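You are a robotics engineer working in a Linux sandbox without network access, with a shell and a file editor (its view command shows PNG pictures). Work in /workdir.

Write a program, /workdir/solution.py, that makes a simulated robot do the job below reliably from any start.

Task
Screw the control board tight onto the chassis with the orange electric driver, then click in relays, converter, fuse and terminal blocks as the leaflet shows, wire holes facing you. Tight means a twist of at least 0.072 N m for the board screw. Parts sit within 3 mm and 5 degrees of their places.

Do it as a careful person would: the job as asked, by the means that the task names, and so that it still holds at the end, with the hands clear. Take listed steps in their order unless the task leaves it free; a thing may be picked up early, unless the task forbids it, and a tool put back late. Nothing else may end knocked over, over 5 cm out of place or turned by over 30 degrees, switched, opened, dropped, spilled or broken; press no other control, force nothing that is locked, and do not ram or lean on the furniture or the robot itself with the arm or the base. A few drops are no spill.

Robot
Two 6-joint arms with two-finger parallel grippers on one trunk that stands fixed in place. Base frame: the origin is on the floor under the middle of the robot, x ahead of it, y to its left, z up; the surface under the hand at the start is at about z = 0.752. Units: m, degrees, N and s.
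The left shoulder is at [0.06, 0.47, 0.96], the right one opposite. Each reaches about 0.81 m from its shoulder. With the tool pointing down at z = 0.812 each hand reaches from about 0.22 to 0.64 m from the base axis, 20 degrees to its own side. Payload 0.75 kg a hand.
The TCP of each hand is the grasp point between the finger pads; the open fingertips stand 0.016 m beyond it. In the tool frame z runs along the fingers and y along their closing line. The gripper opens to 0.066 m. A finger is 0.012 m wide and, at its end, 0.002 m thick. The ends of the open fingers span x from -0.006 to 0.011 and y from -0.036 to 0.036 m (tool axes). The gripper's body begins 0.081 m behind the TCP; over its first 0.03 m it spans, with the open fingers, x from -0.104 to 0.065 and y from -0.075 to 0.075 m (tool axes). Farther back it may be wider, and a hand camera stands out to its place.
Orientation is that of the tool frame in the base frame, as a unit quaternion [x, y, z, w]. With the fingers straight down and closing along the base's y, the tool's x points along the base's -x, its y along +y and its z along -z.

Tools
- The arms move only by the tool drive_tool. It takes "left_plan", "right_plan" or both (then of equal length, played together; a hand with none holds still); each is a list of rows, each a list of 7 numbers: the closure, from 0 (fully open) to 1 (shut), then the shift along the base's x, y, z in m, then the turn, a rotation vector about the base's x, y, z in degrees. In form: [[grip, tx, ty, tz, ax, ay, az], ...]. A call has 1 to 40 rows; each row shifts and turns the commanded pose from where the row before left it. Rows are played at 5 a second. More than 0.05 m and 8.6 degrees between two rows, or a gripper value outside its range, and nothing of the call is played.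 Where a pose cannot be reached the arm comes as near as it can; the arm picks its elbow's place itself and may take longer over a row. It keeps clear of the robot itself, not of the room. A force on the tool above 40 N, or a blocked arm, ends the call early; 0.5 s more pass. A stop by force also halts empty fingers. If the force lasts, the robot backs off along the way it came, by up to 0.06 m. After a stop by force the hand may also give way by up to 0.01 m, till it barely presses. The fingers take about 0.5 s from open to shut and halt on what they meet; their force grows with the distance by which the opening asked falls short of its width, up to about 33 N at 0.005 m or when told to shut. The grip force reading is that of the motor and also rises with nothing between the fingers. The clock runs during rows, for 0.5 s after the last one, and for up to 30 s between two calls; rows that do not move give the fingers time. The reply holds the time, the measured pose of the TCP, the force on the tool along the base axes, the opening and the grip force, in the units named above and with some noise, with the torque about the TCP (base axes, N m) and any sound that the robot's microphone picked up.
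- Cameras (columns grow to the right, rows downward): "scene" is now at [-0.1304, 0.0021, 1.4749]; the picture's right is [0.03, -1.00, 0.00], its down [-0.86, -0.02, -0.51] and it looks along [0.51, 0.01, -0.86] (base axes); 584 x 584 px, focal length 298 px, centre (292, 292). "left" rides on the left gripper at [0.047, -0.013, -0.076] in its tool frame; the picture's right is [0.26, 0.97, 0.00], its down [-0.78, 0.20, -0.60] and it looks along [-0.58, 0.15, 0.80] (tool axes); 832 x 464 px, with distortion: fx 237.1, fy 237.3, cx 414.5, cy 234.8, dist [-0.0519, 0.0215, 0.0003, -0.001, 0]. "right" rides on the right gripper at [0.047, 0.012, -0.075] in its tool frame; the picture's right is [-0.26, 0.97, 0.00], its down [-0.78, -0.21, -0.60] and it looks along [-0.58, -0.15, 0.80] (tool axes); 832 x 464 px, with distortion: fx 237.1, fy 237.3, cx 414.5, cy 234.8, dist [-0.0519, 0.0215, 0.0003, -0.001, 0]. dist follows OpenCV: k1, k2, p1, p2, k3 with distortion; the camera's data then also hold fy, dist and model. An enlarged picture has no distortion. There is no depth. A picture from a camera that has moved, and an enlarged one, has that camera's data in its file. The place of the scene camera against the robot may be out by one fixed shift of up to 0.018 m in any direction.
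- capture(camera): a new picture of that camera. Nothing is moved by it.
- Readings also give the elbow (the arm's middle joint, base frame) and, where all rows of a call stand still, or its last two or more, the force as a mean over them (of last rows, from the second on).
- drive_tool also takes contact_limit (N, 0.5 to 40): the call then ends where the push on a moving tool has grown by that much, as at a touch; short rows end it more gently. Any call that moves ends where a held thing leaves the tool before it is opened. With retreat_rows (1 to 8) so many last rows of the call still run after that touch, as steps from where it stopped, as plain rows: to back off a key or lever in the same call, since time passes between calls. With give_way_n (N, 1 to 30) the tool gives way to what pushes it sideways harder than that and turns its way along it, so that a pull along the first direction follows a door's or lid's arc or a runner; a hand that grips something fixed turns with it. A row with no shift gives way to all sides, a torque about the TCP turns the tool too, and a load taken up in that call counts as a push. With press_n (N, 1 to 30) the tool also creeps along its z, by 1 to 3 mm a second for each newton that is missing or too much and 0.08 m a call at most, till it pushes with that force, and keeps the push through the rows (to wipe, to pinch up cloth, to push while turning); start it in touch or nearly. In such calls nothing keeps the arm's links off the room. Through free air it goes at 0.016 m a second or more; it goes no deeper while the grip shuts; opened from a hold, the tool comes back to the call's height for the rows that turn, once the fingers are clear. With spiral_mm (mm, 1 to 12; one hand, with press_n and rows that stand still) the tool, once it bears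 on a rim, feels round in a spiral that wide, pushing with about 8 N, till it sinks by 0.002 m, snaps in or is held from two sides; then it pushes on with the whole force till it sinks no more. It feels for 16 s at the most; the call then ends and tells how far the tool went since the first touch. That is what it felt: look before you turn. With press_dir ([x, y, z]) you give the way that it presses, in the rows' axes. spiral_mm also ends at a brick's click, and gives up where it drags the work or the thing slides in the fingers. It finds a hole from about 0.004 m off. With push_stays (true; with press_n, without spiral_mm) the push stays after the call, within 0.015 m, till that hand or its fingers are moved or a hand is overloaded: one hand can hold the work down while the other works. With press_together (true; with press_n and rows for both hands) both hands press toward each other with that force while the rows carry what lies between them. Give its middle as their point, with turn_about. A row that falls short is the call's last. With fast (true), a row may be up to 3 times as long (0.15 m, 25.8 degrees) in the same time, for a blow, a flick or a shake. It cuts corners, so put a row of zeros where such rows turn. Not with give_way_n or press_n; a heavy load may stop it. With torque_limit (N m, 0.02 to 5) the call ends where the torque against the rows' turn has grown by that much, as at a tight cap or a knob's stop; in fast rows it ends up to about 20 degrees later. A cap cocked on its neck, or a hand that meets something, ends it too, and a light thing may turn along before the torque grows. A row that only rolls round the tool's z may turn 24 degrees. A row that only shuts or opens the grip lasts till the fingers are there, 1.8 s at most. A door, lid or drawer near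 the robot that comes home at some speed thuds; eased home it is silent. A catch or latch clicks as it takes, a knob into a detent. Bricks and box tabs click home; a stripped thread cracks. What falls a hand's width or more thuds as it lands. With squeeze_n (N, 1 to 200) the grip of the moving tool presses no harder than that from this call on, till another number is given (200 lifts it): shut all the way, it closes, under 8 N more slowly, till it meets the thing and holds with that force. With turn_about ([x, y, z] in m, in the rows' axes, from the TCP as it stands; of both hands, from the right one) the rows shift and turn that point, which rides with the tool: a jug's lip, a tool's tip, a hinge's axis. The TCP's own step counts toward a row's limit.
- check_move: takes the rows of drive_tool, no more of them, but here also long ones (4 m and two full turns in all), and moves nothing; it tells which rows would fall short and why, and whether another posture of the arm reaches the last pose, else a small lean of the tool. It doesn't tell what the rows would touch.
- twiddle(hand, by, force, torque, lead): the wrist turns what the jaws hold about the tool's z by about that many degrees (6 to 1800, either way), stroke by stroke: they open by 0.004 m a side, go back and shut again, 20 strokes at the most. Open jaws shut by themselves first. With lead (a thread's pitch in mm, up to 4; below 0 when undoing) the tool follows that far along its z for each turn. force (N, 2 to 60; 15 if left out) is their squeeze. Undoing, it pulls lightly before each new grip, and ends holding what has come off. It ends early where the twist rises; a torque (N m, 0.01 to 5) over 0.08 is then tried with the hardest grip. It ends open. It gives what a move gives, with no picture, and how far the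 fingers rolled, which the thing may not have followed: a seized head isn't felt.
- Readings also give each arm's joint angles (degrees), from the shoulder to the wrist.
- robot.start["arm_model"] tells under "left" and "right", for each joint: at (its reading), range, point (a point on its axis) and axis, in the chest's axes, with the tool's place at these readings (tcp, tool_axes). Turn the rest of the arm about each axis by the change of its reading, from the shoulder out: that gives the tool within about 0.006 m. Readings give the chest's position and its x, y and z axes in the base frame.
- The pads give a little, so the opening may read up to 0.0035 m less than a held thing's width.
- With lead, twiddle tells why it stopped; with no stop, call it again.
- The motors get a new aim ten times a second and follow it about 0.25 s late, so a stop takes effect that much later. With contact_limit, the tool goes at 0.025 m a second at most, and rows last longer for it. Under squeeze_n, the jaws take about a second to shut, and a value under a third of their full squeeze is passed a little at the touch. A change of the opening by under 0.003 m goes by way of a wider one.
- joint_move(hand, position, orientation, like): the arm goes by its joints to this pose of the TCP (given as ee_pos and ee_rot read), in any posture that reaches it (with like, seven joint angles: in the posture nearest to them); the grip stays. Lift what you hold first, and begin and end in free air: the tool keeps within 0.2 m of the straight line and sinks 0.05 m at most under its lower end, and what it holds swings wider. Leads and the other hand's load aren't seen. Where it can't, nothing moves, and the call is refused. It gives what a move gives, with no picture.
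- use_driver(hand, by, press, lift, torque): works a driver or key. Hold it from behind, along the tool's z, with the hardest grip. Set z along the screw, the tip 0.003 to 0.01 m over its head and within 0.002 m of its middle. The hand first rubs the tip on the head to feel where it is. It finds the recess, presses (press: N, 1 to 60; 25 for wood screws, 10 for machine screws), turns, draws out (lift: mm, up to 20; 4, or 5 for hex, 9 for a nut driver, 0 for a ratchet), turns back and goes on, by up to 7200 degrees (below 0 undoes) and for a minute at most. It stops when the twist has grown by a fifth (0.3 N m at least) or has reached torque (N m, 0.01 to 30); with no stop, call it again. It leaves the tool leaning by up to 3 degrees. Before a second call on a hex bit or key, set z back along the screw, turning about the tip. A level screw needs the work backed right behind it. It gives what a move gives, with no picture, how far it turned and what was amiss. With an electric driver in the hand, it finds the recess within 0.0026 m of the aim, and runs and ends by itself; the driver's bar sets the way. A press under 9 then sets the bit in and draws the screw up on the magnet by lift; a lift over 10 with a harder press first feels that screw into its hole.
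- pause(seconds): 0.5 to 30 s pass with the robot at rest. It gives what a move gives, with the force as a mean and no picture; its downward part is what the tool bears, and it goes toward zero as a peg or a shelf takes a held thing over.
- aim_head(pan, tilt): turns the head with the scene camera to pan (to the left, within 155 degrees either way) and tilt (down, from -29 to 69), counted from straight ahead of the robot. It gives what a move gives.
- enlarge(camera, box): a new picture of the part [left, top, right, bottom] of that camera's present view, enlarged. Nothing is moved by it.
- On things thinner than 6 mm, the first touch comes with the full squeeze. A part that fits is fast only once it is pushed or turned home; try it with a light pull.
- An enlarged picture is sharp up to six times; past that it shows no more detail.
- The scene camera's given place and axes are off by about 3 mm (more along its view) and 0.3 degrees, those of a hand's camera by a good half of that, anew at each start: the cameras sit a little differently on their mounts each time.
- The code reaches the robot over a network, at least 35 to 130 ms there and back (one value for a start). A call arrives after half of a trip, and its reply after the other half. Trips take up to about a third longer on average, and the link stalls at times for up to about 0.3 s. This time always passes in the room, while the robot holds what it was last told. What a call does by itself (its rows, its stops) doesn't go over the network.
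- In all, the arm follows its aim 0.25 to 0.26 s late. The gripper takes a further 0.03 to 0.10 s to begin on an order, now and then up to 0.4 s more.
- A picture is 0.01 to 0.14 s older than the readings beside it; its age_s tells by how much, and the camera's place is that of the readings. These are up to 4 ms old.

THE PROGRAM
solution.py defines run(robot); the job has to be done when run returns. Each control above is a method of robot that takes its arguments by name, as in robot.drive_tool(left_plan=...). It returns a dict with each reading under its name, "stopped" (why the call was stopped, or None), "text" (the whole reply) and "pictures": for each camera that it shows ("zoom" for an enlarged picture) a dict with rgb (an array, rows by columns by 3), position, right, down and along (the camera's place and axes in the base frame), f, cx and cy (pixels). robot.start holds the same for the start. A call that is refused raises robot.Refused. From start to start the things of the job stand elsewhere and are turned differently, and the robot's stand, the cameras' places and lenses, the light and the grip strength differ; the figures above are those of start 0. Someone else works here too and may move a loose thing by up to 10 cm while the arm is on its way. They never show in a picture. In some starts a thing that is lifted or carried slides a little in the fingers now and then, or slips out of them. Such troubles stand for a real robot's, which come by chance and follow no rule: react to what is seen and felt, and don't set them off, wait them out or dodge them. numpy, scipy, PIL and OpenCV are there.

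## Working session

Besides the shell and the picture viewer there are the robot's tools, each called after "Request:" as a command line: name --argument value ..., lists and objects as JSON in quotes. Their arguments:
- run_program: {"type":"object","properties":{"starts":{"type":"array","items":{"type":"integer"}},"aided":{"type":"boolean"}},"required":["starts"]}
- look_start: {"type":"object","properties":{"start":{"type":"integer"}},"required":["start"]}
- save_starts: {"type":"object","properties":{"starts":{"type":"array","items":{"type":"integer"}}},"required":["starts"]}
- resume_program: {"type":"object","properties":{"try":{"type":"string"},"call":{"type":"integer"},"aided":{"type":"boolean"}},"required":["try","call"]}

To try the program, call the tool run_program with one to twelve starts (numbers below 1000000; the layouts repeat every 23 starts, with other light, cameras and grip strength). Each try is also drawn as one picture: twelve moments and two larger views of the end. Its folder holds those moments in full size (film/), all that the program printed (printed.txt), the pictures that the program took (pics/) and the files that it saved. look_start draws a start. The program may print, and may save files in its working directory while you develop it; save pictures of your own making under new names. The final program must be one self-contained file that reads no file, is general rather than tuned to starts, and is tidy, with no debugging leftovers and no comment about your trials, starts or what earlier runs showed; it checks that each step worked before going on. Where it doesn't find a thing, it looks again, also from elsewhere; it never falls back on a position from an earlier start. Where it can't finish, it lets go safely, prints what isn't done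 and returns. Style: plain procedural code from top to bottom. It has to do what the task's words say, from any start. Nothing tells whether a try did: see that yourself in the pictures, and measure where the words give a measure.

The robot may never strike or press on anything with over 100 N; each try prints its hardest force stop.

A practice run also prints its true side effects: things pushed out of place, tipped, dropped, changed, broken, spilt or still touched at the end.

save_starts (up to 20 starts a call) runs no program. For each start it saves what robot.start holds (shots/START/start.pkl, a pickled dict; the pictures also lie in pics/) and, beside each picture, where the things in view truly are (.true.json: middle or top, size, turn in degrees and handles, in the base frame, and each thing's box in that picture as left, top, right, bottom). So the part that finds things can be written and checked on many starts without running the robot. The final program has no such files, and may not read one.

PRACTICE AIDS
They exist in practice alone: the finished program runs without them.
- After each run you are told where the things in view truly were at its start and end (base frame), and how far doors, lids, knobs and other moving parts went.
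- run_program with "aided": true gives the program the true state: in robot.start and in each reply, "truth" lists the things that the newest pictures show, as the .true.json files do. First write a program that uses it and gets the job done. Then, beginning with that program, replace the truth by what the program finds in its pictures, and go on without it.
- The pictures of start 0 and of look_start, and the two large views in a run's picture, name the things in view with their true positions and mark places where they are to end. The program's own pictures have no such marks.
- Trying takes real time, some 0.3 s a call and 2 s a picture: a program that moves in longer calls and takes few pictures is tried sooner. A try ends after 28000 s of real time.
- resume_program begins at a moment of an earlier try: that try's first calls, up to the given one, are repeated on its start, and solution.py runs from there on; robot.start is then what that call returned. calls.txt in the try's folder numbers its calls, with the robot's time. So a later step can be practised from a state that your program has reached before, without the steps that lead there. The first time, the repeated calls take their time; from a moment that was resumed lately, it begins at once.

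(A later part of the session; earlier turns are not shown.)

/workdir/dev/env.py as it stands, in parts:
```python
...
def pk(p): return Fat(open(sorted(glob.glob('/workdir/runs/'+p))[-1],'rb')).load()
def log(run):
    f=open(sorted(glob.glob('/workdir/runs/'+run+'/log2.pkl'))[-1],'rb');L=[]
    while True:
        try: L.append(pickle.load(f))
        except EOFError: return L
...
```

```bash
cd /workdir && cat src/f_move.py && cat dev/hooks.py dev/full.py dev/chk.py
```

```text
# ------------------------------------------------------------------ moving

class Trouble(Exception):
    """A step didn't work."""


def burden(arm):
    return WEIGHTS.get(arm["load"]["kind"], 0) if arm["load"] else 0


def strength_left(arm, q, weight):
    """What the shoulder has left to rise with; at zero it can only just hold the arm out."""
    return 1.4 - gravity_levers(arm, q)[1] * (1 + 0.09 * weight)


def lag(arm, q, way):
    """How far the soft joints come to rest from their aim after turning that way (-1 to 1)."""
    load = gravity_levers(arm, q)
    sag = load * [0, 1.25, 0.9, 0.3, 0.3, 0] + arm["bias"][0] - burden(arm) * jacobian(arm, q)[2] / JOINT_STIFFNESS
    friction = [0.14, 0.2, 0.1, 0.1, 0.1, 0.12] + np.abs(load) * [0, 0.55, 0, 0, 0, 0] + arm["bias"][1]
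    return sag - friction * way


def learn_lag(arm, wanted, way):
    miss = np.clip(arm["q"] - wanted, -1, 1) * np.abs(way)
    arm["bias"] = np.clip(arm["bias"] + [0.2 * miss, -0.15 * miss * way], [[-1], [-0.1]], [[1], [0.6]])


def play(job, arm, aims, grips=None, **options):
    """Send joint aims to the arm as rows of drive_tool."""
    grips = [arm["grip"]] * len(aims) if grips is None else grips
    aims = np.clip(aims, JOINT_LOW - JOINT_RESERVE, JOINT_HIGH + JOINT_RESERVE)
    for first in range(0, len(aims), 40):
        rows = []
        for aim, grip in zip(aims[first:first + 40], grips[first:]):
            step = twist_between(chain(arm, arm["aim"])[0], chain(arm, aim)[0]).round(9)
            rows.append([float(grip), *step[:3].tolist(), *np.degrees(step[3:]).tolist()])
            arm["aim"], arm["grip"] = np.array(aim), grip
        reply = take_readings(job, job["robot"].drive_tool(**{arm["name"] + "_plan": rows}, **options))
        job["heard"] += str(reply.get("heard") or "")
        if reply["stopped"] or "out of reach" in reply["text"] or np.abs(arm["q"] - arm["aim"]).max() > 14:
            note("out of step", arm["name"], arm["q"], arm["aim"])  # DEV
            take_readings(job, job["robot"].pause(seconds=0.5))
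            arm["aim"], arm["in step"] = arm["q"] - lag(arm, arm["q"], 0), False
            break
    for each in job["arms"]:
        if each["load"] and each["opening"] < 2 * MM:
            lost, each["load"] = each["load"], None
            lose(job, lost, hand_frame(each)[:3, 3])
            raise Trouble("the " + lost["kind"] + " has left the " + each["name"] + " hand")
    return reply


def check_free(arm, reply):
    """Make sure that a move through free air met nothing."""
    if reply["stopped"] and "left the tool" not in reply["stopped"]:
        raise Trouble("the " + arm["name"] + " arm was stopped on its way")


def paced(arm, aims, speed):
    """Rows that lead smoothly from the first of these aims through the others; speed is in m/s."""
    fine = [aims[0]]
    for a, b in zip(aims, aims[1:]):
        fine.extend(np.linspace(a, b, int(np.abs(b - a).max() / 3) + 2)[1:])
    frames, turns = [chain(arm, q)[0] for q in fine], np.diff(fine, axis=0)
    steps = np.array([twist_between(a, b) for a, b in zip(frames, frames[1:])])
    spare = np.array([strength_left(arm, q, burden(arm)) for q in fine[1:]])
    seconds = np.max([norm(steps[:, :3]) / speed, 0.3 * norm(steps[:, 3:]) / speed, np.abs(turns).max(1) / 50,
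                      -turns[:, 1] / np.maximum(40 * spare, 1.5)], 0)
    clock = np.r_[0, np.cumsum(seconds + 1e-9)]
    count = int(clock[-1] / 0.2) + 1
    pace = np.r_[0.5, np.ones(count - 1), 0.5] if clock[-1] * speed > 0.02 else np.ones(count)
    times = np.cumsum(pace) / pace.sum() * clock[-1]
    return list(np.array([np.interp(times, clock, column) for column in np.transpose(fine)]).T)


def get_in_step(job, arm, aim=None):
    """Tell the arm by its joints to be where it is, or at an aim close by, so that its aim is known exactly."""
    aim = np.clip(arm["q"] - lag(arm, arm["q"], 0) if aim is None else aim, JOINT_LOW, JOINT_HIGH)
    tool = chain(arm, aim)[0]
    try:
        take_readings(job, job["robot"].joint_move(
            hand=arm["name"], position=tool[:3, 3].tolist(), like=np.insert(aim * arm["signs"], 2, 0).tolist(),
            orientation=Rotation.from_matrix(tool[:3, :3]).as_quat().tolist()))
        arm["aim"], arm["in step"] = aim, True
    except job["robot"].Refused as refusal:
        print("The", arm["name"], "arm goes on from its reading:", refusal)


def line_joints(arm, q, goal):
    """Postures along the straight way to the goal frame, or None."""
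    start, route = hand_frame(arm, q), [q]
    twist = twist_between(start, goal)
    count = int(max(norm(twist[:3]) / 0.012, norm(twist[3:]) / 0.05)) + 1
    for share in np.arange(1, count + 1) / count:
        q = joints_for(arm, nudged(start, twist * share), q)
        if q is None or np.abs(q - route[-1]).max() > 25:
            return None
        route.append(q)
    return route


def glide(job, arm, goal, speed=0.05, learn=True, **options):
    """Move the hand along a straight line."""
    route = line_joints(arm, arm["q"], goal)
    if route is None:
        raise Trouble("the " + arm["name"] + " hand doesn't reach")
    ways = np.tanh(np.diff(route, axis=0) / 0.05)
    aims = [q - lag(arm, q, way) for q, way in zip(route, [ways[0], *ways])]
    rows = paced(arm, [arm["aim"], aims[0]], 0.15) + paced(arm, aims, speed)
    reply = play(job, arm, rows + rows[-1:], **options)
    if learn and arm["in step"]:
        learn_lag(arm, route[-1], ways[-1])
    note("glide miss", twist_between(goal, hand_frame(arm)) / spread(1, 1), arm["force"])  # DEV
    return reply


def settle(job, arm, goal, within):
    """Glide to the goal, and draw each joint on by what it lacks if the hand comes to rest too far from it."""
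    if not arm["in step"]:
        get_in_step(job, arm)
    check_free(arm, glide(job, arm, goal))
    for _ in range(3):
        if norm((hand_frame(arm) - goal)[:3, 3] * [1, 1, 0.6]) < within:
            break
        q = joints_for(arm, goal, arm["q"])
        way = np.tanh((q - arm["q"]) / 0.05)
        lead, least = arm["aim"] - arm["q"], -lag(arm, q, 0.7 * way)
        aim = q + np.where((least - lead) * way > 0, least, lead)
        check_free(arm, play(job, arm, paced(arm, [arm["aim"], aim], 0.1)))
        note("settle miss", twist_between(goal, hand_frame(arm)) / spread(1, 1), arm["force"])  # DEV


def push(job, arm, goal, force, rest=1, stir=0.0):
    """Move to the goal, or till something is in the way, and bear down there with about this force; with stir, the
    aim then goes twice round a circle of that radius."""
    q, deeper = (joints_for(arm, shifted(goal, -Z * depth), arm["q"], -0.8) for depth in (0, 2 * MM))
    if q is None or deeper is None:
        raise Trouble("the " + arm["name"] + " hand doesn't reach")
    way = np.tanh((deeper - arm["q"]) / 0.05)
    tip = chain(arm, q)[0] @ (arm["hold"] if arm["load"] else np.eye(4))
    start, end = arm["q"] - lag(arm, arm["q"], way), q - lag(arm, q, way)
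    beyond = end - force * jacobian(arm, q, tip[:3, 3])[2] / JOINT_STIFFNESS
    rows = paced(arm, [arm["aim"], start], 0.15) + paced(arm, [start, end], 0.02) + paced(arm, [end, beyond], 0.04)
    sideways = np.degrees(np.linalg.pinv(jacobian(arm, q), 0.02)[:, :3])
    rows += [beyond + sideways @ turn(Z, angle)[:, 0] * stir for angle in range(0, 720, 60) if stir]
    reply = play(job, arm, rows + [beyond] * rest)
    note("push", force, twist_between(goal, hand_frame(arm), tip[:3, 3]) / spread(1, 1), arm["force"])  # DEV
    return reply


def set_opening(job, arm, width, **options):
    return play(job, arm, [arm["aim"]], [float(np.clip(1 - width / 0.066, 0, 1))], **options)


def skin(solids, step):
    """Points all over the solids."""
    points = [np.zeros((0, 3))]
    for centre, half in solids:
        grid = np.stack(np.meshgrid(*(np.linspace(-1, 1, int(2 * h / step) + 2) for h in half)), -1).reshape(-1, 3)
        points.append(carry(centre, grid[np.abs(grid).max(1) == 1] * half))
    return np.vstack(points)


def distances(points, obstacles):
    """From each of the packed solids to each point; below zero inside."""
    centres, halves = obstacles
    beyond = np.abs((points - centres[:, None, :3, 3]) @ centres[:, :3, :3]) - halves[:, None]
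    return norm(np.maximum(beyond, 0)) + np.minimum(beyond.max(-1), 0)


def gap(points, obstacles):
    """The least distance between points and packed solids, up to 4 cm."""
    middle = points.mean(0, keepdims=True)
    near = distances(middle, obstacles)[:, 0] < norm(points - middle).max() + 0.04
    return distances(points, (obstacles[0][near], obstacles[1][near])).min(initial=0.04)


def hand_shape(arm, opening, load=()):
    """Groups of points in the tool frame, each with the room that it needs beyond the fingers'."""
    fingers = finger_outline(opening, mm(0, 4, 9, 15, 22, 30, 40, 52, 70))
    fingers = np.concatenate([fingers, (fingers[:, ::2] + fingers[:, 1::2]) / 2], 1).reshape(-1, 3)
    shape = [(fingers, 0), (skin(gripper_solids(arm), 0.035), 4 * MM)]
    return shape + [(skin(load, 0.025), 0)] if load else shape


def present_shape(arm):
    return hand_shape(arm, arm["opening"], placed(arm["load"]["model"]["solids"], arm["hold"]) if arm["load"] else ())


def clearance(arm, q, shape, obstacles):
    hand, joints = hand_frame(arm, q), chain(arm, q)[2]
    forearm = gap(np.linspace(joints[2], joints[3], 10), (obstacles[0], obstacles[1] + 0.05))
    return min(forearm, *(gap(carry(hand, points), obstacles) - room for points, room in shape))


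def obstacles_for(job, arm=None, but=()):
    """The things on the bench, packed; for an arm, the other arm and its load as well."""
    solids = solids_of(standing(job, but))
    if arm:
        other = other_arm(job, arm)
        solids += arm_solids(other) + ([] if any(other["load"] is thing for thing in but) else load_solids(other))
    return packed(solids)


def raised(arm, q, height, fold=0):
    """The posture with the hand about that much higher and, by fold degrees of the elbow, nearer."""
    angle = np.degrees(height / max(norm(chain(arm, q)[2][3, :2] - arm["shoulder"][:2]), 0.3))
    fold = np.clip(135 - q[2], 0, fold)
    wrist = (angle - fold / 2) * np.cos(np.radians(q[3]))
    return np.clip(q + [0, -angle - fold / 2, fold, 0, wrist, 0], JOINT_LOW, JOINT_HIGH)


def drawn_in(arm, q):
    """The posture with the elbow folded and the hand tipped up to keep its height, which relieves the shoulder."""
    axes = chain(arm, q)[0][:3, :3]
    axes = turn(unit(np.cross(axes[:, 2], Z)), 32) @ axes
    wrist = chain(arm, q + [0, -1.5, 20, 0, 0, 0])[2][3]
    return np.clip(ideal_joints(arm, pose(wrist + axes[:, 2] * HAND, axes), q), JOINT_LOW + 5, JOINT_HIGH - 5)


def route_room(arm, route, shape, obstacles, enough):
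    """By how much a route keeps more room than it should; gives up below enough."""
    postures = np.array(route[:1] + paced(arm, route, 0.1))
    points = np.array([chain(arm, q)[0][:3, 3] for q in postures])
    gone = np.r_[0, np.cumsum(norm(np.diff(points, axis=0)))]
    first, last = (clearance(arm, q, shape, obstacles) for q in (route[0], route[-1]))
    wanted = np.minimum(0.022, np.minimum(first + 0.12 * gone, last + 0.12 * (gone[-1] - gone)) - 3 * MM)
    room = 1.0
    for i in np.argsort(np.arange(len(postures)) * 0.618 % 1):
        room = min(room, clearance(arm, postures[i], shape, obstacles) - wanted[i])
        if room < enough:
            break
    return room


def find_route(job, arm, goal):
    shape, obstacles, outsets = present_shape(arm), obstacles_for(job, arm), [[arm["q"]]]
    if strength_left(arm, arm["q"], burden(arm)) < min(0.08, strength_left(arm, goal, burden(arm)) - 0.03):
        outsets.insert(0, [arm["q"], drawn_in(arm, arm["q"])])
    best, best_room = None, -0.008
    for outset in outsets:
        ends = [(q, hand_frame(arm, q)[2, 3]) for q in (outset[-1], goal)]
        for extra, fold in [(None, 0), (0.01, 0), (0.04, 0), (0.08, 0), (0.03, 40), (0.14, 0), (0.08, 70), (0.22, 0),
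                            (0.2, 50), (0.3, 20)]:
            over = [raised(arm, q, max(ends[0][1], ends[1][1]) + extra - z, fold) for q, z in ends if extra]
            room = route_room(arm, outset + over + [goal], shape, obstacles, best_room)
            if room > best_room:
                best, best_room = outset + over + [goal], room
            if room > 0:
                return best
    return best


def travel(job, arm, goal, opening=0.066):
    """Move through free air to a posture; the other arm makes way if it has to. Empty fingers go to the opening."""
    if not arm["in step"]:
        get_in_step(job, arm)
    if not arm["load"]:
        arm["grip"], arm["opening"] = 1 - opening / 0.066, max(opening, arm["opening"])
    other = other_arm(job, arm)
    movable = not other["load"] and not is_parked(other) and goal is not arm["park"]
    crowded = movable and clearance(arm, goal, present_shape(arm), packed(arm_solids(other))) < 0.025
    route = None if crowded else find_route(job, arm, goal)
    if route is None and movable:
        park(job, other)
        route = find_route(job, arm, goal)
    if route is None:
        raise Trouble("there is no free way for the " + arm["name"] + " arm")
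    way = np.tanh((route[-1] - route[-2]) / 0.05)
    aims = [arm["aim"]] + [q - lag(arm, q, 0) for q in route[1:-1]] + [goal - lag(arm, goal, way)]
    rows = paced(arm, aims, 0.13 if burden(arm) else 0.2)
    check_free(arm, play(job, arm, rows + rows[-1:]))
    if not arm["in step"]:
        # Rows may end where the wrist is straight; a move by the joints gets past that.
        rows = rows[np.abs(rows - arm["q"]).max(1).argmin() + 2:] + rows[-1:]
        get_in_step(job, arm, rows[0])
        check_free(arm, play(job, arm, rows))
    if np.abs(arm["q"] - goal).max() > 10:
        raise Trouble("the " + arm["name"] + " arm doesn't get to where it is sent")


def is_parked(arm):
    return np.abs(arm["q"] - arm["park"]).max() < 5


def park(job, arm):
    if not is_parked(arm):
        travel(job, arm, arm["park"])


def pointing(arm, point, tilt=0, spin=0):
    """A tool frame at the point: fingers down, tilted away from the shoulder, camera on the shoulder's side."""
    out = point - arm["shoulder"]
    return pose(point, turn(Z, np.degrees(np.arctan2(out[1], out[0])) + spin) @ turn(Y, 180 - tilt))


def sees(arm, q, points, blockers):
    """Whether the hand's camera has a clear view of the points in this posture."""
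    hand = hand_frame(arm, q)
    camera = hand @ arm["mount"]
    local = carry(inverse(camera), points)
    framed = np.all(np.abs(local[:, :2]) < local[:, 2:] * [0.8, 0.6]) and local[:, 2].max() < 0.42
    return framed and not hidden(camera[:3, 3], points, blockers + placed(finger_solids(0.066), hand)).any()


def viewpoint(job, arm, point, reach, slopes, spins=(0, 25, -25, 50, -50), suits=None):
    """A posture in which the camera has the point between the open fingers, looking down by one of the slopes."""
    shape, obstacles = hand_shape(arm, 0.066), obstacles_for(job, arm)
    eye = arm["mount"][:3, 3]
    for slope in slopes:
        for spin in spins:
            for distance in (reach, 1.3 * reach):
                frame = pointing(arm, point, 66 - slope, spin) @ pose(-eye - unit(Z * 0.03 - eye) * distance)
                q = joints_for(arm, frame, spare=1)
                if q is not None and abs(q[4]) > 12 and clearance(arm, q, shape, obstacles) > 0.028:
                    if suits is None or suits(q):
                        return q
    return None

import pickle, time, sys, os, glob
np.set_printoptions(precision=2, suppress=True, linewidth=220)
DEV = {'n': 0, 'k': 0, 'sk': True}
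def note(*a):
    print('[%d]' % DEV['n'], *['%.3g' % x if isinstance(x, (float, np.floating)) else x for x in a])
def draw(pic, model, frame, im=None, sc=1, blockers=()):
    if im is None: im = cv2.resize(np.clip(pic['rgb'][:, :, ::-1], 0, 255).astype(np.uint8), None, fx=sc, fy=sc, interpolation=cv2.INTER_CUBIC)
    keep, found, n, w = match_edges(pic, model, frame, 3, blockers)
    uv = project(pic, carry(frame, model['edges'][keep, AT]))
    for a, b, c in zip(uv, found, w):
        ok = c > 0.3 and norm(a - b) < 1.3
        cv2.circle(im, tuple((((a + .5) * sc - .5) * 8).round().astype(int).tolist()), 7, (255, 0, 255) if ok else (0, 0, 255), -1, cv2.LINE_AA, 3)
    return im
def sketch(job, pic, model, frame, blockers=()):
    if isinstance(DEV['sk'], list): DEV['sk'].append(draw(pic, model, frame, blockers=blockers))
    elif DEV['sk']:
        DEV['k'] += 1
        cv2.imwrite('sk_%04d_%03d.jpg' % (DEV['n'], DEV['k']), draw(pic, model, frame, blockers=blockers), [cv2.IMWRITE_JPEG_QUALITY, 85])
class Rec:
    def __init__(s, robot):
        s.robot = robot; s.start = robot.start; s.Refused = robot.Refused; s.r = robot.start; s.f = open('log2.pkl', 'wb'); s.truth = list(robot.start.get('truth', []))
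    def __getattr__(s, name):
        def call(**k):
            t = time.time(); r = getattr(s.robot, name)(**k); DEV['n'] += 1
            if 'left_ee_pos' in r: s.r = r
            if r.get('truth'): s.truth = r['truth']
            pickle.dump((DEV['n'], name, k, {a: b for a, b in r.items() if a != 'pictures'}, time.time() - t), s.f); s.f.flush()
            extra = {a: b for a, b in r.items() if not a.startswith(('left', 'right', 'chest', 'head')) and 'times;' not in a and a not in ('t', 'text', 'pictures', 'truth', 'taken', 'stops so far') and b is not None}
            if 'out of reach' in r.get('text', ''): extra['oor'] = [l for l in r['text'].split('\n') if 'out of reach' in l]
            if extra: print('   #', DEV['n'], name, extra)
            return r
        return call
class Slim(pickle.Pickler):
    def persistent_id(s, o):
        if isinstance(o, dict):
            for k, m in MODELS.items():
                if o is m: return ('m', k)
        if isinstance(o, Rec): return ('r', 0)
        if isinstance(o, np.ndarray) and o.size > 200000: return ('a', o.shape)
class Fat(pickle.Unpickler):
    def persistent_load(s, p): return MODELS[p[1]] if p[0] == 'm' else None if p[0] == 'r' else np.full(p[1], 255, np.uint8)
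def save(job, tag):
    Slim(open('job_%04d_%s.pkl' % (DEV['n'], tag.replace(' ', '_')), 'wb')).dump((job, DEV['n']))
    note('saved', tag, 't=%.0f' % job['robot'].r['t'], 'cpu=%.0f' % time.process_time())
def snapped(f):
    def g(job, *a, **k):
        if isinstance(job['robot'], Rec): Slim(open('fn_%04d_%s.pkl' % (DEV['n'], f.__name__), 'wb')).dump((job, a, k))
        return f(job, *a, **k)
    return g
for _n in ('look_closely', 'measure_load', 'see_seated', 'sight', 'survey', 'take'): globals()[_n] = snapped(globals()[_n])
def load(robot, pattern):
    job, DEV['n'] = Fat(open(sorted(glob.glob('/workdir/runs/' + pattern))[-1], 'rb')).load()
    job['robot'] = robot; job.setdefault('lost at', {})
    for a in job['arms']: a.setdefault('first hold', a['hold'])
    for a in job['arms']: a['rest'][:3, :3] = Rotation.from_matrix(a['rest'][:3, :3]).as_matrix()
    for t in job['things']:
        t.setdefault('shaken', t['kind'] in job['lost at'])
        if t['kind'] in MODELS: t['model'] = MODELS[t['kind']]
    return job
def begin(robot):
    sys.stdout = open('out.txt', 'w', buffering=1)
    return Rec(robot)
def sketch_all(job, p):
    if DEV['sk'] is False: return
    im = None
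    for t in standing(job)[1:]: im = draw(p, t['model'], t['frame'], im, 1, blockers_for(job, [t]))
    if isinstance(DEV['sk'], list): return DEV['sk'].append(im)
    cv2.imwrite('survey_%04d.jpg' % DEV['n'], im)

import traceback, json
def run(robot):
    real = sys.stdout
    robot = begin(robot)
    cfg = json.load(open('/workdir/dev/cfg.json'))
    if robot.start['t'] > 0: job = load(robot, cfg['resume'])
    else: job = new_job(robot); job['at'] = 0
    steps = steps_of(job)[:cfg.get('upto', 99)]
    try:
        if robot.start['t'] > 0 and cfg.get('tidy'): tidy_up(job)
        while job['at'] < len(steps):
            note('STEP', job['at'], steps[job['at']][0])
            if not attempt(job, *steps[job['at']]): break
            job['at'] += 1; save(job, 'step%02d' % job['at'])
        stand_down(job)
    except Exception:
        traceback.print_exc(file=sys.stdout); save(job, 'crash')
    save(job, 'end')
    sys.stdout = real
    print('done', job['at'], 'of', len(steps))
    print(''.join([l for l in open('out.txt') if l.startswith(('While', 'Traceback'))][:8]))
"""per run: last truth of screws, drive twists, troubles"""
exec(open('/workdir/dev/env.py').read())
for pat in sys.argv[1:]:
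  for run in sorted(os.path.basename(r) for r in glob.glob('/workdir/runs/'+pat)):
    L=log(run);S={};T=open('/workdir/runs/%s/out.txt'%run).read().split('\n');d=None
    for l in L:
        for t in l[3].get('truth') or []:
            if t['name']=='board screw' and .76<t['centre'][2]<.775: S[tuple(np.round(np.array(t['centre'][:2])/.05+.05))]=t['centre'][2]
            if t['name']=='electric cross screwdriver': d=t
    H=[l[3]['heard'] for l in L if l[3].get('heard')]
    print(run,'t',[l[3]['t'] for l in L if 't' in l[3]][-1],list(S.values()),[l.split()[-3] for l in T if 'is tight' in l],'drives',sum(l.split()[1:2]==['tip'] for l in T),'dabs',sum('] dab' in l for l in T),'stirs',sum('] stir' in l for l in T),d and (d['yaw'],d['centre'][2]),{h:H.count(h) for h in H},flush=True)
```

```bash
cd /workdir && cat o.sh d.sh && ls runs | tail -14 && grep -n "driver\|holder" src/d_models.py && sed -n '/def driver_model/,/^def /p' src/d_models.py
```

```text
#!/bin/bash
# o.sh run from to [extra exclude]
grep -v -E "  try |glide miss|^\[[0-9]+\] (pin|stock|marks|sight|saved over${4:+|$4})" runs/$1/out.txt | awk -v a="$2" -v b="$3" '{ if (match($0,/^\[[0-9]+\]/)) n=substr($0,2,RLENGTH-2)+0; if (n>=a && n<=b) print }' | sed -E 's/\[ +/[/g; s/ +/ /g' | cut -c1-200
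#!/bin/bash
./o.sh $1 $2 $3 "push|found|ring|settle${4:+|$4}" | awk '/\] drive /{printf "%s%s/%s ", (d?"":"  drive " $1 " "), $3, $NF; d=1; next} {if(d)print ""; d=0; print}' | sed 's/np.float64//g; s/\] \([0-9-]\)/ \1/g' | cut -c1-300
030_start85
030_start87
031_start101
031_start102
031_start105
031_start106
031_start111
031_start112
031_start115
031_start117
031_start90
031_start91
031_start95
031_start99
27:WEIGHTS = {"board": 2.0, "driver": 2.5}
28:HANDLED = ("board", "driver", "screw", *PARTS)
84:def holder_model():
85:    """The driver stands in the hole at +y, a hand screwdriver in the other one."""
123:def driver_model():
154:MODELS = {"chassis": chassis_model(), "holder": holder_model(), "driver": driver_model(), "leaflet": leaflet_model(),
def driver_model():
    """The tip of the bit is the origin."""
    handle = [(0, 112), (0.1, 112), (3, 112.8), (5.2, 115), (6, 118), (6, 214), (5.2, 217), (3, 219.2), (0.1, 220),
              (0, 220)]
    bit = [(0, 0), (0.6, 0), (3, 6), (3, 22), (3.5, 22), (3.5, 84)]
    solids = [solid(0 * Z, mm(1, 1, 86)), solid(mm(0, 0, 86), mm(24, 24, 26)), solid(mm(-5, 0, 98.0), mm(51.1, 7.7, 8.3)),
              solid(mm(0, 0, 114), mm(38, 38, 104))]
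    edges = [turned_edges(handle, "orange", 36, 15 * MM), turned_edges(bit, "metal", 60),
             box_edges(mm(-22.0, 0, 98.0), mm(17.1, 7.7, 8.3), "red", 4),
             *(rectangle_edges(way * 21.1 * MM + Z * 0.158, mm(27, 64.5), "black", 10, axes=(X, Z, way)) for way in (Y, -Y))]
    return new_model(edges, solids, "orange", (0, 0, 166), 75,
                     [(np.eye(3), 172, 360)] + [(turn(axis, 90), 21, 360) for axis in (X, -X, Y, -Y)])


def finger_outline(opening, back):
```

```bash
cd /workdir && cat dev/env.py && for r in 031_start90 031_start117; do a=$(ls runs/$r | grep step13 | sed -E 's/job_0*([0-9]+)_.*/\1/'); b=$(ls runs/$r | grep step14 | sed -E 's/job_0*([0-9]+)_.*/\1/'); echo == $r $a $b; ./o.sh $r $a $b; done; sed -n 84,100p src/d_models.py
```

```text
import glob,sys
sys.path.insert(0,'/workdir/dev')
for f in sorted(glob.glob('/workdir/src/[a-z]_*.py'))+['/workdir/dev/hooks.py']: exec(compile(open(f).read(),f,'exec'))
DEV['sk']=False
def bgr(p): return np.clip(p['rgb'][:,:,::-1],0,255).astype(np.uint8)
def show(name,ims,cols=1,sc=1):
    ims=[cv2.resize(i,None,fx=sc,fy=sc,interpolation=cv2.INTER_CUBIC if sc>1 else cv2.INTER_AREA) for i in ims]
    H=max(i.shape[0] for i in ims);W=max(i.shape[1] for i in ims)
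    ims=[cv2.copyMakeBorder(i,0,H-i.shape[0],0,W-i.shape[1],0) for i in ims]
    while len(ims)%cols: ims.append(ims[0]*0)
    cv2.imwrite('/workdir/view/'+name+'.jpg',np.vstack([np.hstack(ims[i:i+cols]) for i in range(0,len(ims),cols)]),[cv2.IMWRITE_JPEG_QUALITY,88])
def pk(p): return Fat(open(sorted(glob.glob('/workdir/runs/'+p))[-1],'rb')).load()
def log(run):
    f=open(sorted(glob.glob('/workdir/runs/'+run+'/log2.pkl'))[-1],'rb');L=[]
    while True:
        try: L.append(pickle.load(f))
        except EOFError: return L
def adjust(make,P,pics,frame,sig=spread(0.3,0.05),reaches=(10,8,6,5,4,3,3),free=None,prior=0.05,blockers=()):
    """fit the numbers P of a model make(**P); each picture may shift by sig"""
    ks=free or list(P);P=dict(P);F0=frame if isinstance(frame,list) else [frame]*len(pics);T=list(F0)
    for reach in reaches:
        M=make(**P);D=[]
        for k in ks:
            e=make(**dict(P,**{k:P[k]+1e-4}))['edges'];D.append((e[:,AT]-M['edges'][:,AT])/1e-4 if len(e)==len(M['edges']) else 0*M['edges'][:,AT])
        D=np.stack(D,-1);H=np.eye(len(ks))*prior;g=np.zeros(len(ks));sh=[]
        for i,pic in enumerate(pics):
            r=fit([pic],M,T[i],sig,(reach,),blockers,prior=F0[i]);T[i]=F=r['frame'];sh.append(r['share'])
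            keep,found,n,w=match_edges(pic,M,F,reach,blockers)
            if not len(keep): continue
            pts=carry(F,M['edges'][keep,AT]);loc=carry(inverse(pic['frame']),pts)
            pull=(np.c_[n,-(n*loc[:,:2]).sum(1)/loc[:,2]]*pic['f']/loc[:,2:])@pic['frame'][:3,:3].T
            A=np.c_[pull,np.cross(pts-F0[i][:3,3],pull)];B=np.einsum('ni,nik->nk',pull@F[:3,:3],D[keep]);m=((found-project(pic,pts))*n).sum(1)
            w=w/(1+(m/(reach/2.5))**2)**2
            U=np.linalg.inv(A.T@(A*w[:,None])+np.diag(sig**-2.));W=B.T@(A*w[:,None])
            H+=B.T@(B*w[:,None])-W@U@W.T;g+=B.T@(w*m)-W@U@(A.T@(w*m)-twist_between(F0[i],F)/sig**2)
        for k,d in zip(ks,np.linalg.solve(H,g)): P[k]+=d
    print({k:round(float(P[k]),2) for k in ks},np.array(sh))
    return P,T
def cast(pic,uv,point,normal):
    e=pic['frame'][:3,3];w=rays(pic,uv);return e+w*(((point-e)@normal)/(w@normal))[...,None]
import json
def fromfile(f,frame,g):
    p=json.load(open(f[:-4]+'.json'));p['rgb']=cv2.imread(f)[:,:,::-1];return as_picture(p,given_frame(p) if frame is None else frame,g)
def rectify(p,F,z,xr,yr,s=8):
    xs=np.arange(xr[1],xr[0],-1/s);ys=np.arange(yr[1],yr[0],-1/s);A,B=np.meshgrid(xs,ys,indexing='ij')
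    im=np.clip(255*(np.clip(sample(p['rgb'],project(p,carry(F,np.stack([A,B,A*0+z],-1)*MM))),0,255)/255)**.6,0,255).astype(np.uint8)[:,:,::-1].copy()
    for x in range(int(np.ceil(xr[0]/10))*10,xr[1],10): v=int((xr[1]-x)*s);im[v:v+1,::5]=(255,0,255);cv2.putText(im,str(x),(0,v),0,.4,(0,255,255))
    for y in range(int(np.ceil(yr[0]/10))*10,yr[1],10): u=int((yr[1]-y)*s);im[::5,u:u+1]=(255,0,255);cv2.putText(im,str(y),(u,10),0,.4,(0,255,255))
    return im

import functools,io,contextlib
@functools.lru_cache(None)
def tape(run):
    L={l[0]:l for l in log(run)};ns=[n for n in L if L[n][1] in('enlarge','capture')]
    fs=sorted(glob.glob('/workdir/runs/%s/pics/*.png'%run),key=lambda f:int(os.path.basename(f).split('_')[0]))
    return L,dict(zip(ns,fs[-len(ns):]))
class Tape:
    Refused=KeyError
    def __init__(s,run): s.L,s.P=tape(run)
    def __getattr__(s,name):
        def call(**k):
            DEV['n']+=1;n=DEV['n'];assert s.L[n][1]==name,(n,name,s.L[n][1]);r=dict(s.L[n][3])
            if n in s.P:
                assert k['camera']==s.L[n][2]['camera']
                p=json.load(open(s.P[n][:-4]+'.json'));p['rgb']=cv2.imread(s.P[n])[:,:,::-1];r['pictures']={'zoom':p,k['camera']:p}
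            return r
        return call
def snaps(runs,name):
    return [(f.split('/')[-2],int(f.split('/')[-1][3:7])) for f in sorted(glob.glob('/workdir/runs/%s/fn_*_%s.pkl'%(runs,name)))]
def snap(run,n,name):
    n=max(m for _,m in snaps(run,name) if m<=n)
    job,a,k=pk('%s/fn_%04d_%s.pkl'%(run,n,name));job['robot']=Tape(run);job.setdefault('lost at',{});DEV['n']=n
    for x in job['arms']: x.setdefault('first hold',x['hold'])
    return job,a,k
def replay(run,n,name):
    job,a,k=snap(run,n,name)
    try: r=globals()[name](job,*a,**k)
    except Trouble as e: r=e;print('Trouble',e)
    return job,a,r
def quiet(): return contextlib.redirect_stdout(io.StringIO())
def true_at(run,n,name,near=None):
    L=tape(run)[0]
    for m in range(n,0,-1):
        T=[t for t in (L[m][3].get('truth') or [] if m in L else []) if name in t['name'] and (near is None or norm(np.array(t['centre'])-near)<0.05)]
        if T: return T[0] if near is None else min(T,key=lambda t:norm(np.array(t['centre'])-near))
== 031_start90 358 375
[358] saved step13 t=474 cpu=62
[358] STEP 13 put the driver back
[362] load 217 0.764 [-0.48 -0.3 -1.15 0.34 0.06 0.38] tip [-0.37 -0.22 -1.27]
[366] load 229 0.798 [-0. -0.07 0. 0.22 0.02 0.27] tip [0.03 0.03 -0.03]
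[368] push 1.2 [0.02 -1.27 -2.54 0.08 -0.06 -0.23] [1.2 0.8 -1.5]
[368] dab 0 [0. 0.] [0.05 -1.31 -4.02]
[369] push 1.5 [-0.15 -0.41 -1.98 0.02 -0.17 -0.33] [-0.1 -0.2 -0.7]
[369] deeper [-0.08 -1.12 -5.94]
[370] push 1.5 [0.12 0.56 -1.5 0. -0.1 -0.1 ] [-0.3 -0.2 -2.4]
[375] seated driver 116 0.416 [-2.98 1.51 1.3 -0.76 -0.92 3.86]
[375] saved step14 t=497 cpu=63
[375] STEP 14 click in the blue relay at (48.3, 56.3)
[375] plan blue relay [0.56 -0.04 0.76] right cost 0.84 pitch 37.5 width 0.028 skew 0 stop None
== 031_start117 484 553
[484] saved step13 t=597 cpu=70
[484] STEP 13 put the driver back
[484] meeting 1.08 [0.44 0. 0.81] 105 [0. 0. 0.2] [0.71 0. -0.71]
[488] load 208 0.842 [-0.77 -0.05 0.34 -0.55 0.17 -0.3 ] tip [-0.5 0.31 0.05]
[492] offered 60 0.857 [2.53 -0.89 -1.89 -0.09 0.03 0.29]
[494] opening 41.6 42 [1.79 2.06 0.94 -0.65 -0.1 -0.03]
[499] load 247 0.922 [-1.71 -0.41 0.85 -0.49 -0.05 0.06] tip [-1.84 0.92 0.98]
[503] load 144 0.6 [-1.09 0.27 -0.19 0.07 -1.16 0.06] tip [-3.95 0.24 2.58]
[507] load 139 0.579 [0.2 0.03 0.95 0.2 -0.22 -0.37] tip [-0.36 -1.35 1.47]
[509] push 1.2 [3.38 0.63 2.99 0.48 -0.44 -0.33] [2.7 -0.1 0.4]
[509] dab 0 [0. 0.] [3.34 0.66 1.4 ]
[511] push 1.2 [3.65 0.93 3.4 0.34 -0.7 -0.05] [1.6 0.4 0.1]
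[511] dab 1 [-1.5 -0.29] [2.2 0.67 1.86]
[514] load 186 0.772 [-0.29 0.17 0.23 -0.07 0.17 -0.03] tip [0.14 0.27 -0.17]
[516] push 1.2 [3.67 2.41 4.75 0.42 -0.77 0.15] [1.3 -0.5 1.9]
[516] dab 2 [-2.2 -0.6] [1.58 1.86 3.2 ]
[518] push 1.2 [5.87 -0.25 3.06 0.22 -0.87 0.06] [1.9 0.2 -0.1]
[518] dab 3 [-2.2 -1.43] [3.77 -1.65 1.57]
[520] settle miss [-1.66 1.67 0.41 -0.04 0.47 0.25] [-0.4 -2.2 -4.8]
[521] settle miss [-0.11 1.25 0.45 0.32 0.09 0.17] [2.4 1.8 -2.1]
[522] push 1.2 [4.7 2.69 4.82 0.25 -0.94 0.35] [1.9 0.5 5.7]
[522] dab 4 [-2.2 -0.69] [2.68 2.05 3.33]
[525] load 171 0.715 [0.24 0. -0.15 0.16 0.21 -0.19] tip [0.78 -0.84 -0.65]
[527] push 1.2 [4.87 1.07 4.37 0.04 -0.87 0.25] [1.7 0.8 3.8]
[527] dab 5 [-2.2 -1.61] [2.81 -0.52 2.94]
[529] settle miss [0.72 -1.4 0.25 0.1 0.04 -0.36] [1.8 1.1 -1. ]
[530] settle miss [-0.16 0.58 0.45 -0.11 -0.06 0.11] [2.5 1.6 -3.5]
[531] push 1.2 [4.75 -0.62 2.61 0.27 -0.7 -0.36] [2.7 1. 1.6]
[531] dab 6 [-2.2 -1.38] [2.52 -2. 1.1 ]
[533] settle miss [-1.41 2.01 0.63 -0.21 -0.05 0.21] [-3.3 -2.7 -5. ]
[534] settle miss [-1.81 2.59 0.11 0.12 0.22 0.19] [0.4 0.3 -0.4]
[535] settle miss [1.23 -1.89 0.59 0.12 0.07 -0.06] [0.6 0.4 -3.3]
[536] push 1.2 [3.3 -0.13 0.75 0.22 -0.47 -0.01] [2.4 0.4 -0.9]
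[536] dab 7 [-2.2 -0.48] [1.14 -0.59 -0.77]
[539] load 160 0.661 [-0.4 -0.02 0.17 0.18 -0.59 -0.15] tip [-1.88 -0.81 1.54]
[541] push 1.2 [5.27 -2.3 1.4 0.05 -0.56 -0.42] [3.2 -0.2 -1.8]
[541] dab 8 [-2.4 -0.21] [2.81 -2.54 -0.07]
[543] settle miss [-1.51 3.49 0.64 0.15 -0.16 0.04] [4. 2.9 -1.8]
[544] settle miss [-0.64 1.46 0.74 0.29 -0.28 0.11] [4.5 4.5 -2.8]
[545] settle miss [-0.74 0.33 0.43 0.04 -0.1 0.21] [-1.8 -1.2 -3.5]
[546] push 1.2 [3.34 -2.15 0.34 0.13 -0.38 -0.2 ] [2.8 0.6 -1.4]
[546] dab 9 [-2.4 0.93] [0.93 -1.22 -1.16]
[547] push 1.5 [1.55 -0.6 -0.13 0.04 -0.03 0.02] [-1.8 -1.1 -1.6]
[547] deeper [2.02 -1.2 -4.14]
[548] push 1.5 [1.84 -1.55 -0.86 0.04 0.01 -0.17] [2.1 0.1 -2.5]
[553] seated driver 108 0.432 [4.63 -3.18 -1.61 -0.37 -1.23 0.29]
[553] saved step14 t=692 cpu=77
[553] STEP 14 click in the blue relay at (48.3, 56.3)
[553] plan blue relay [0.57 0.47 0.76] left cost 0.0143 pitch 0.09 width 0.028 skew 0 stop None
def holder_model():
    """The driver stands in the hole at +y, a hand screwdriver in the other one."""
    model = box_model("black", (70, 190, 70))
    model["solids"].append(solid(mm(0, -43, 0), mm(36, 36, 198)))
    return model


def tray_model(x, y):
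    solids = [solid(0 * Z, mm(x, y, 4))]
    for side in (-1, 1):
        solids += [solid(mm(side * (x - 5) / 2, 0, 0), mm(5, y, 8)), solid(mm(0, side * (y - 5) / 2, 0), mm(x, 5, 8))]
    rim = box_edges(mm(0, 0, 4.3), mm(x, y, 4.7), "black", (16, 30, 0))
    return new_model([rim], solids, "tray", (0, 0, 4), (x + y) / 2, [(np.eye(3), 4, 180)])


def rest_model():
    """A plate with two rails, on which the board waits."""
```

```bash
cd /workdir && cat > dev/rel.py <<'E'
"""driver truth around its release"""
exec(open('/workdir/dev/env.py').read())
for pat in sys.argv[1:]:
  for run in sorted(os.path.basename(r) for r in glob.glob('/workdir/runs/'+pat)):
    try: b=int(glob.glob('/workdir/runs/%s/job_*step14.pkl'%run)[0].split('job_')[1][:4])
    except IndexError: continue
    L={l[0]:l for l in log(run)}
    def tr(rng):
        for m in rng:
            for t in (L[m][3].get('truth') or []) if m in L else []:
                if t['name']=='electric cross screwdriver': return m,t
    job=pk('%s/job_*step14.pkl'%run)
    out=[]
    for m in range(b-6,b+1):
        x=tr([m]); 
        if x: out.append('%d:%s/%s'%(m,x[1]['yaw'],x[1]['centre'][2]))
    first=tr(range(1,b)); last=tr(range(max(L),1,-1))
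    hand=[k for k in L[b-3][2] if 'plan' in k] or [k for k in L[b-4][2] if 'plan' in k]
    h=hand[0][:-5]
    print(run,h,first[1]['yaw'],out,last[1]['yaw'],last[1].get('tilt'),[ (L[m][3].get(h+'_contact_force',[0]*3)[2],L[m][3].get(h+'_ft_torque',[0]*3)[2],L[m][3].get('heard')) for m in range(b-6,b) if L[m][1]=='drive_tool'][-4:])
print(last)
E
python3 dev/rel.py '030*' '031*'
```

```text
030_start73 right -90.0 ['477:-109.0/0.954', '478:-109.0/0.946', '479:-109.0/0.899', '480:-109.0/0.899', '481:-109.0/0.899', '482:-109.0/0.899', '483:-109.0/0.899'] -109.0 1 [(-2.7, 0.0, None), (-0.3, 0.05, None), (0.5, 0.09, None), (-2.0, -0.08, None)]
030_start75 right -90.0 ['432:-71.0/0.955', '433:-71.0/0.947', '434:-71.0/0.902', '435:-71.0/0.899', '436:-71.0/0.899', '437:-71.0/0.899', '438:-71.0/0.899'] -71.0 1 [(-2.5, -0.01, None), (-0.9, 0.02, None), (0.8, -0.01, None), (-2.5, 0.0, None)]
030_start77 right -90.0 ['364:-100.0/0.953', '365:-100.0/0.947', '366:-100.0/0.899', '367:-100.0/0.899', '368:-100.0/0.899', '369:-100.0/0.899', '370:-100.0/0.899'] -100.0 1 [(-1.6, -0.12, None), (-0.1, -0.09, None), (1.3, -0.03, None), (-1.4, 0.05, None)]
030_start80 right -90.0 ['477:-80.0/0.955', '478:-80.0/0.949', '479:-80.0/0.9', '480:-80.0/0.899', '481:-80.0/0.899', '482:-80.0/0.899', '483:-80.0/0.899'] -80.0 0 [(-1.8, -0.01, None), (-2.1, -0.07, None), (0.6, -0.02, None), (-0.5, 0.04, None)]
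030_start81 right -90.0 ['376:-72.0/0.955', '377:-72.0/0.949', '378:-72.0/0.899', '379:-72.0/0.899', '380:-72.0/0.899', '381:-72.0/0.899', '382:-72.0/0.899'] -72.0 1 [(-2.1, -0.05, None), (0.9, -0.04, None), (0.0, 0.02, None), (-0.8, 0.07, None)]
030_start84 right -90.0 ['476:-91.0/0.954', '477:-91.0/0.945', '478:-91.0/0.899', '479:-92.0/0.899', '480:-92.0/0.899', '481:-92.0/0.899', '482:-92.0/0.899'] -92.0 2 [(-3.2, -0.04, None), (2.9, -0.09, None), (0.2, -0.05, None), (-0.8, 0.07, None)]
030_start85 right -90.0 ['443:-69.0/0.954', '444:-70.0/0.944', '445:-69.0/0.899', '446:-69.0/0.899', '447:-69.0/0.899', '448:-69.0/0.899', '449:-69.0/0.899'] -69.0 1 [(-1.9, 0.03, None), (-0.6, 0.01, None), (0.3, -0.03, None), (-2.5, -0.01, None)]
030_start87 right -90.0 ['417:-68.0/0.954', '418:-68.0/0.947', '419:-68.0/0.899', '420:-68.0/0.899', '421:-68.0/0.899', '422:-68.0/0.899', '423:-68.0/0.899'] -68.0 1 [(-2.3, 0.0, None), (1.3, 0.05, None), (-0.5, 0.04, None), (-1.7, 0.01, None)]
031_start101 right -90.0 ['386:-83.0/0.954', '387:-83.0/0.948', '388:-83.0/0.899', '389:-83.0/0.899', '390:-83.0/0.899', '391:-83.0/0.899', '392:-83.0/0.899'] -83.0 0 [(-0.8, -0.06, None), (3.1, -0.06, None), (0.8, -0.02, None), (0.6, 0.07, None)]
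031_start105 right -90.0 ['434:-82.0/0.953', '435:-82.0/0.949', '436:-82.0/0.901', '437:-82.0/0.899', '438:-82.0/0.899', '439:-82.0/0.899', '440:-82.0/0.899'] -82.0 1 [(-1.6, 0.0, None), (-1.1, -0.04, None), (1.1, 0.02, None), (-0.1, 0.07, None)]
031_start106 right -90.0 ['394:-103.0/0.953', '395:-103.0/0.948', '396:-102.0/0.9', '397:-102.0/0.899', '398:-102.0/0.899', '399:-102.0/0.899', '400:-102.0/0.899'] -102.0 1 [(-1.5, 0.1, None), (-2.2, 0.05, None), (0.8, 0.05, None), (-1.0, -0.11, None)]
031_start111 right -90.0 ['387:-76.0/0.955', '388:-76.0/0.947', '389:-76.0/0.899', '390:-76.0/0.899', '391:-76.0/0.899', '392:-76.0/0.899', '393:-76.0/0.899'] -76.0 1 [(-2.1, 0.05, None), (-2.3, -0.08, None), (1.2, -0.01, None), (-1.0, 0.05, None)]
031_start112 right -90.0 ['375:-75.0/0.953', '376:-75.0/0.946', '377:-75.0/0.899', '378:-75.0/0.899', '379:-75.0/0.899', '380:-75.0/0.899', '381:-75.0/0.899'] -75.0 2 [(-1.1, -0.04, None), (1.2, -0.03, None), (-0.4, 0.04, None), (-2.3, 0.01, None)]
031_start115 right -90.0 ['358:-103.0/0.953', '359:-103.0/0.949', '360:-103.0/0.899', '361:-103.0/0.899', '362:-103.0/0.899', '363:-103.0/0.899', '364:-103.0/0.899'] -103.0 1 [(-2.9, 0.07, None), (-0.2, 0.02, None), (0.6, 0.04, None), (-1.0, -0.05, None)]
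031_start117 right -90.0 ['547:-86.0/0.956', '548:-86.0/0.948', '549:-85.0/0.899', '550:-69.0/0.899', '551:-69.0/0.899', '552:-69.0/0.899', '553:-69.0/0.899'] -69.0 0 [(-2.5, -0.01, None), (4.9, -0.14, None), (0.7, 0.02, None), (-0.7, 0.08, None)]
031_start90 right -90.0 ['369:-77.0/0.953', '370:-76.0/0.946', '371:-76.0/0.899', '372:-60.0/0.899', '373:-60.0/0.899', '374:-60.0/0.899', '375:-60.0/0.899'] -60.0 1 [(-2.4, 0.0, None), (2.3, -0.15, None), (-0.5, 0.02, None), (-1.5, 0.09, None)]
031_start91 right -90.0 ['385:-75.0/0.952', '386:-76.0/0.946', '387:-76.0/0.899', '388:-75.0/0.899', '389:-75.0/0.899', '390:-75.0/0.899', '391:-75.0/0.899'] -75.0 2 [(-1.6, -0.05, None), (0.3, 0.0, None), (1.1, 0.02, None), (-1.3, 0.02, None)]
031_start95 right -90.0 ['365:-75.0/0.954', '366:-75.0/0.946', '367:-75.0/0.899', '368:-75.0/0.899', '369:-75.0/0.899', '370:-75.0/0.899', '371:-75.0/0.899'] -75.0 1 [(-1.4, -0.01, None), (0.4, -0.03, None), (1.9, 0.04, None), (-3.0, 0.01, None)]
031_start99 right -90.0 ['405:-90.0/0.953', '406:-90.0/0.946', '407:-90.0/0.899', '408:-90.0/0.899', '409:-90.0/0.899', '410:-90.0/0.899', '411:-90.0/0.899'] -90.0 1 [(-2.2, 0.05, None), (0.0, -0.05, None), (0.9, -0.05, None), (-0.8, 0.06, None)]
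(539, {'name': 'electric cross screwdriver', 'centre': [0.573, -0.236, 0.899], 'size': [0.042, 0.042, 0.134], 'yaw': -90.0, 'tilt': 1, 'foot_top_z': [0.831, 0.967]})
```

```bash
cd /workdir && sed -n '/^def search/,/^def [a-z]/p' src/c_vis.py && grep -n "While\|found screw\|STEP\|plan " runs/031_start102/out.txt | cut -c1-190 | head -70
```

```text
def search(pictures, model, frame, sigma, blockers=(), centre=None, tries=3):
    """Like fit, for a thing that may lie many pixels from where it is expected."""
    centre = frame[:3, 3] if centre is None else centre
    twists = np.vstack([np.zeros(6), np.random.default_rng(0).normal(size=(3000, 6)) * sigma * 1.2])
    frames = np.tile(np.eye(4), (len(twists), 1, 1))
    frames[:, :3, :3] = Rotation.from_rotvec(twists[:, 3:]).as_matrix()
    frames[:, :3, 3] = centre + twists[:, :3]
    frames = frames @ shifted(frame, -centre)
    scores, widest = np.zeros(len(frames)), 2
    for picture in pictures:
        shown = model["edges"][visible_edges(picture, model, frame, blockers)[0][::5], AT]
        if len(shown):
            pixels = np.array([project(picture, carry(other, shown)) for other in frames[:20]])
            blur = int(np.clip(np.median(norm(pixels - pixels[0])) / 3.5, 2, 9))
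            scores += rank_frames(picture, model, frames, blur, blockers)
            widest = max(widest, blur)
    reaches = (2 * widest + 2, widest + 4, widest + 2, 4, 3)
    fits = [fit(pictures, model, frames[i], sigma, reaches, blockers, centre, frame)
            for i in {0, *np.argsort(-scores)[:tries]}]
    return max(fits, key=lambda found: found["score"])
1:[0] STEP 0 find the things
22:[17] found screw plate [ 354.37 -264.76  746.  ] 0.0921 0.0756 86 0.966 1.26
88:[17] found screw [ 415.7  -162.26  752.  ] 0.1 0.0244 22 0.88 1.42
89:[17] found screw [ 336.45 -106.05  752.  ] -0.828 0.0223 20 0.87 1.42
90:[17] found screw [ 543.55 -450.06  744.  ] -32 82 24 0.923 1.34
91:[17] found screw [ 493.46 -424.74  748.01] 22.5 82 17 0.85 0.898
93:[17] STEP 1 calibrate the right hand
103:[27] STEP 2 calibrate the left hand
113:[38] STEP 3 fetch out what is hard to reach
115:[38] STEP 4 seat the board
116:[38] plan board [0.4  0.31 0.76] left cost 0.568 pitch 24.1 width 0.027 skew 0 stop None
151:[70] STEP 5 set a screw at (63, 100)
152:[70] plan screw [ 0.34 -0.11  0.75] left cost 0.479 pitch 22.5 width 0.009 skew 0 stop None
189:[102] STEP 6 set a screw at (-63, 100)
190:[102] plan screw [ 0.42 -0.16  0.75] right cost 0.952 pitch 30 width 0.009 skew 0 stop None
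233:[137] STEP 7 set a screw at (63, -100)
234:[137] plan screw [ 0.54 -0.45  0.74] right cost 2.29 pitch 14.5 width 0.009 skew 0 stop None
240:[141] plan screw [ 0.54 -0.44  0.75] right cost 0.227 pitch 15 width 0.009 skew 0 stop None
279:[172] STEP 8 set a screw at (-63, -100)
280:[172] plan screw [ 0.49 -0.42  0.75] right cost 1.67 pitch 15.5 width 0.009 skew 0 stop (array([ 0.33, -0.08,  0.74]), np.float64(82.00072050192459))
285:While trying to set a screw at (-63, -100): the screw isn't where it was seen
316:[189] found screw [627.57 371.69 756.01] -0.131 0.00465 11 0.524 0.866
317:[189] plan screw [0.63 0.37 0.76] left cost 1.78 pitch 0.00465 width 0.009 skew 0 stop (array([0.32, 0.  , 0.74]), np.float64(0.0))
322:While trying to set a screw at (-63, -100): the screw isn't where it was seen
390:[222] found screw [640.6  344.62 748.02] 105 82 17 1 0.889
391:[222] plan screw [0.64 0.34 0.75] left cost 2.17 pitch 22 width 0.009 skew 0 stop None
395:While trying to set a screw at (-63, -100): the screw isn't where it was seen
427:[238] found screw [627.57 371.69 756.01] -0.14 0.00622 12 0.6 0.925
428:[238] plan screw [0.63 0.37 0.76] left cost 1.77 pitch 0.00622 width 0.009 skew 0 stop (array([0.32, 0.  , 0.74]), np.float64(0.0))
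433:While trying to set a screw at (-63, -100): the screw isn't where it was seen
465:[254] found screw [ 493.46 -424.85  748.01] 23.5 82 17 0.85 0.886
466:[254] plan screw [ 0.49 -0.42  0.75] right cost 1.58 pitch 15.5 width 0.009 skew 0 stop (array([ 0.32, -0.08,  0.74]), np.float64(81.99946971048729))
471:While trying to set a screw at (-63, -100): the screw isn't where it was seen
537:[287] found screw [640.8  346.3  748.02] 101 82 17 1 0.889
538:[287] plan screw [0.64 0.35 0.75] left cost 3.19 pitch 22 width 0.009 skew 0 stop None
542:While trying to set a screw at (-63, -100): the screw isn't where it was seen
```

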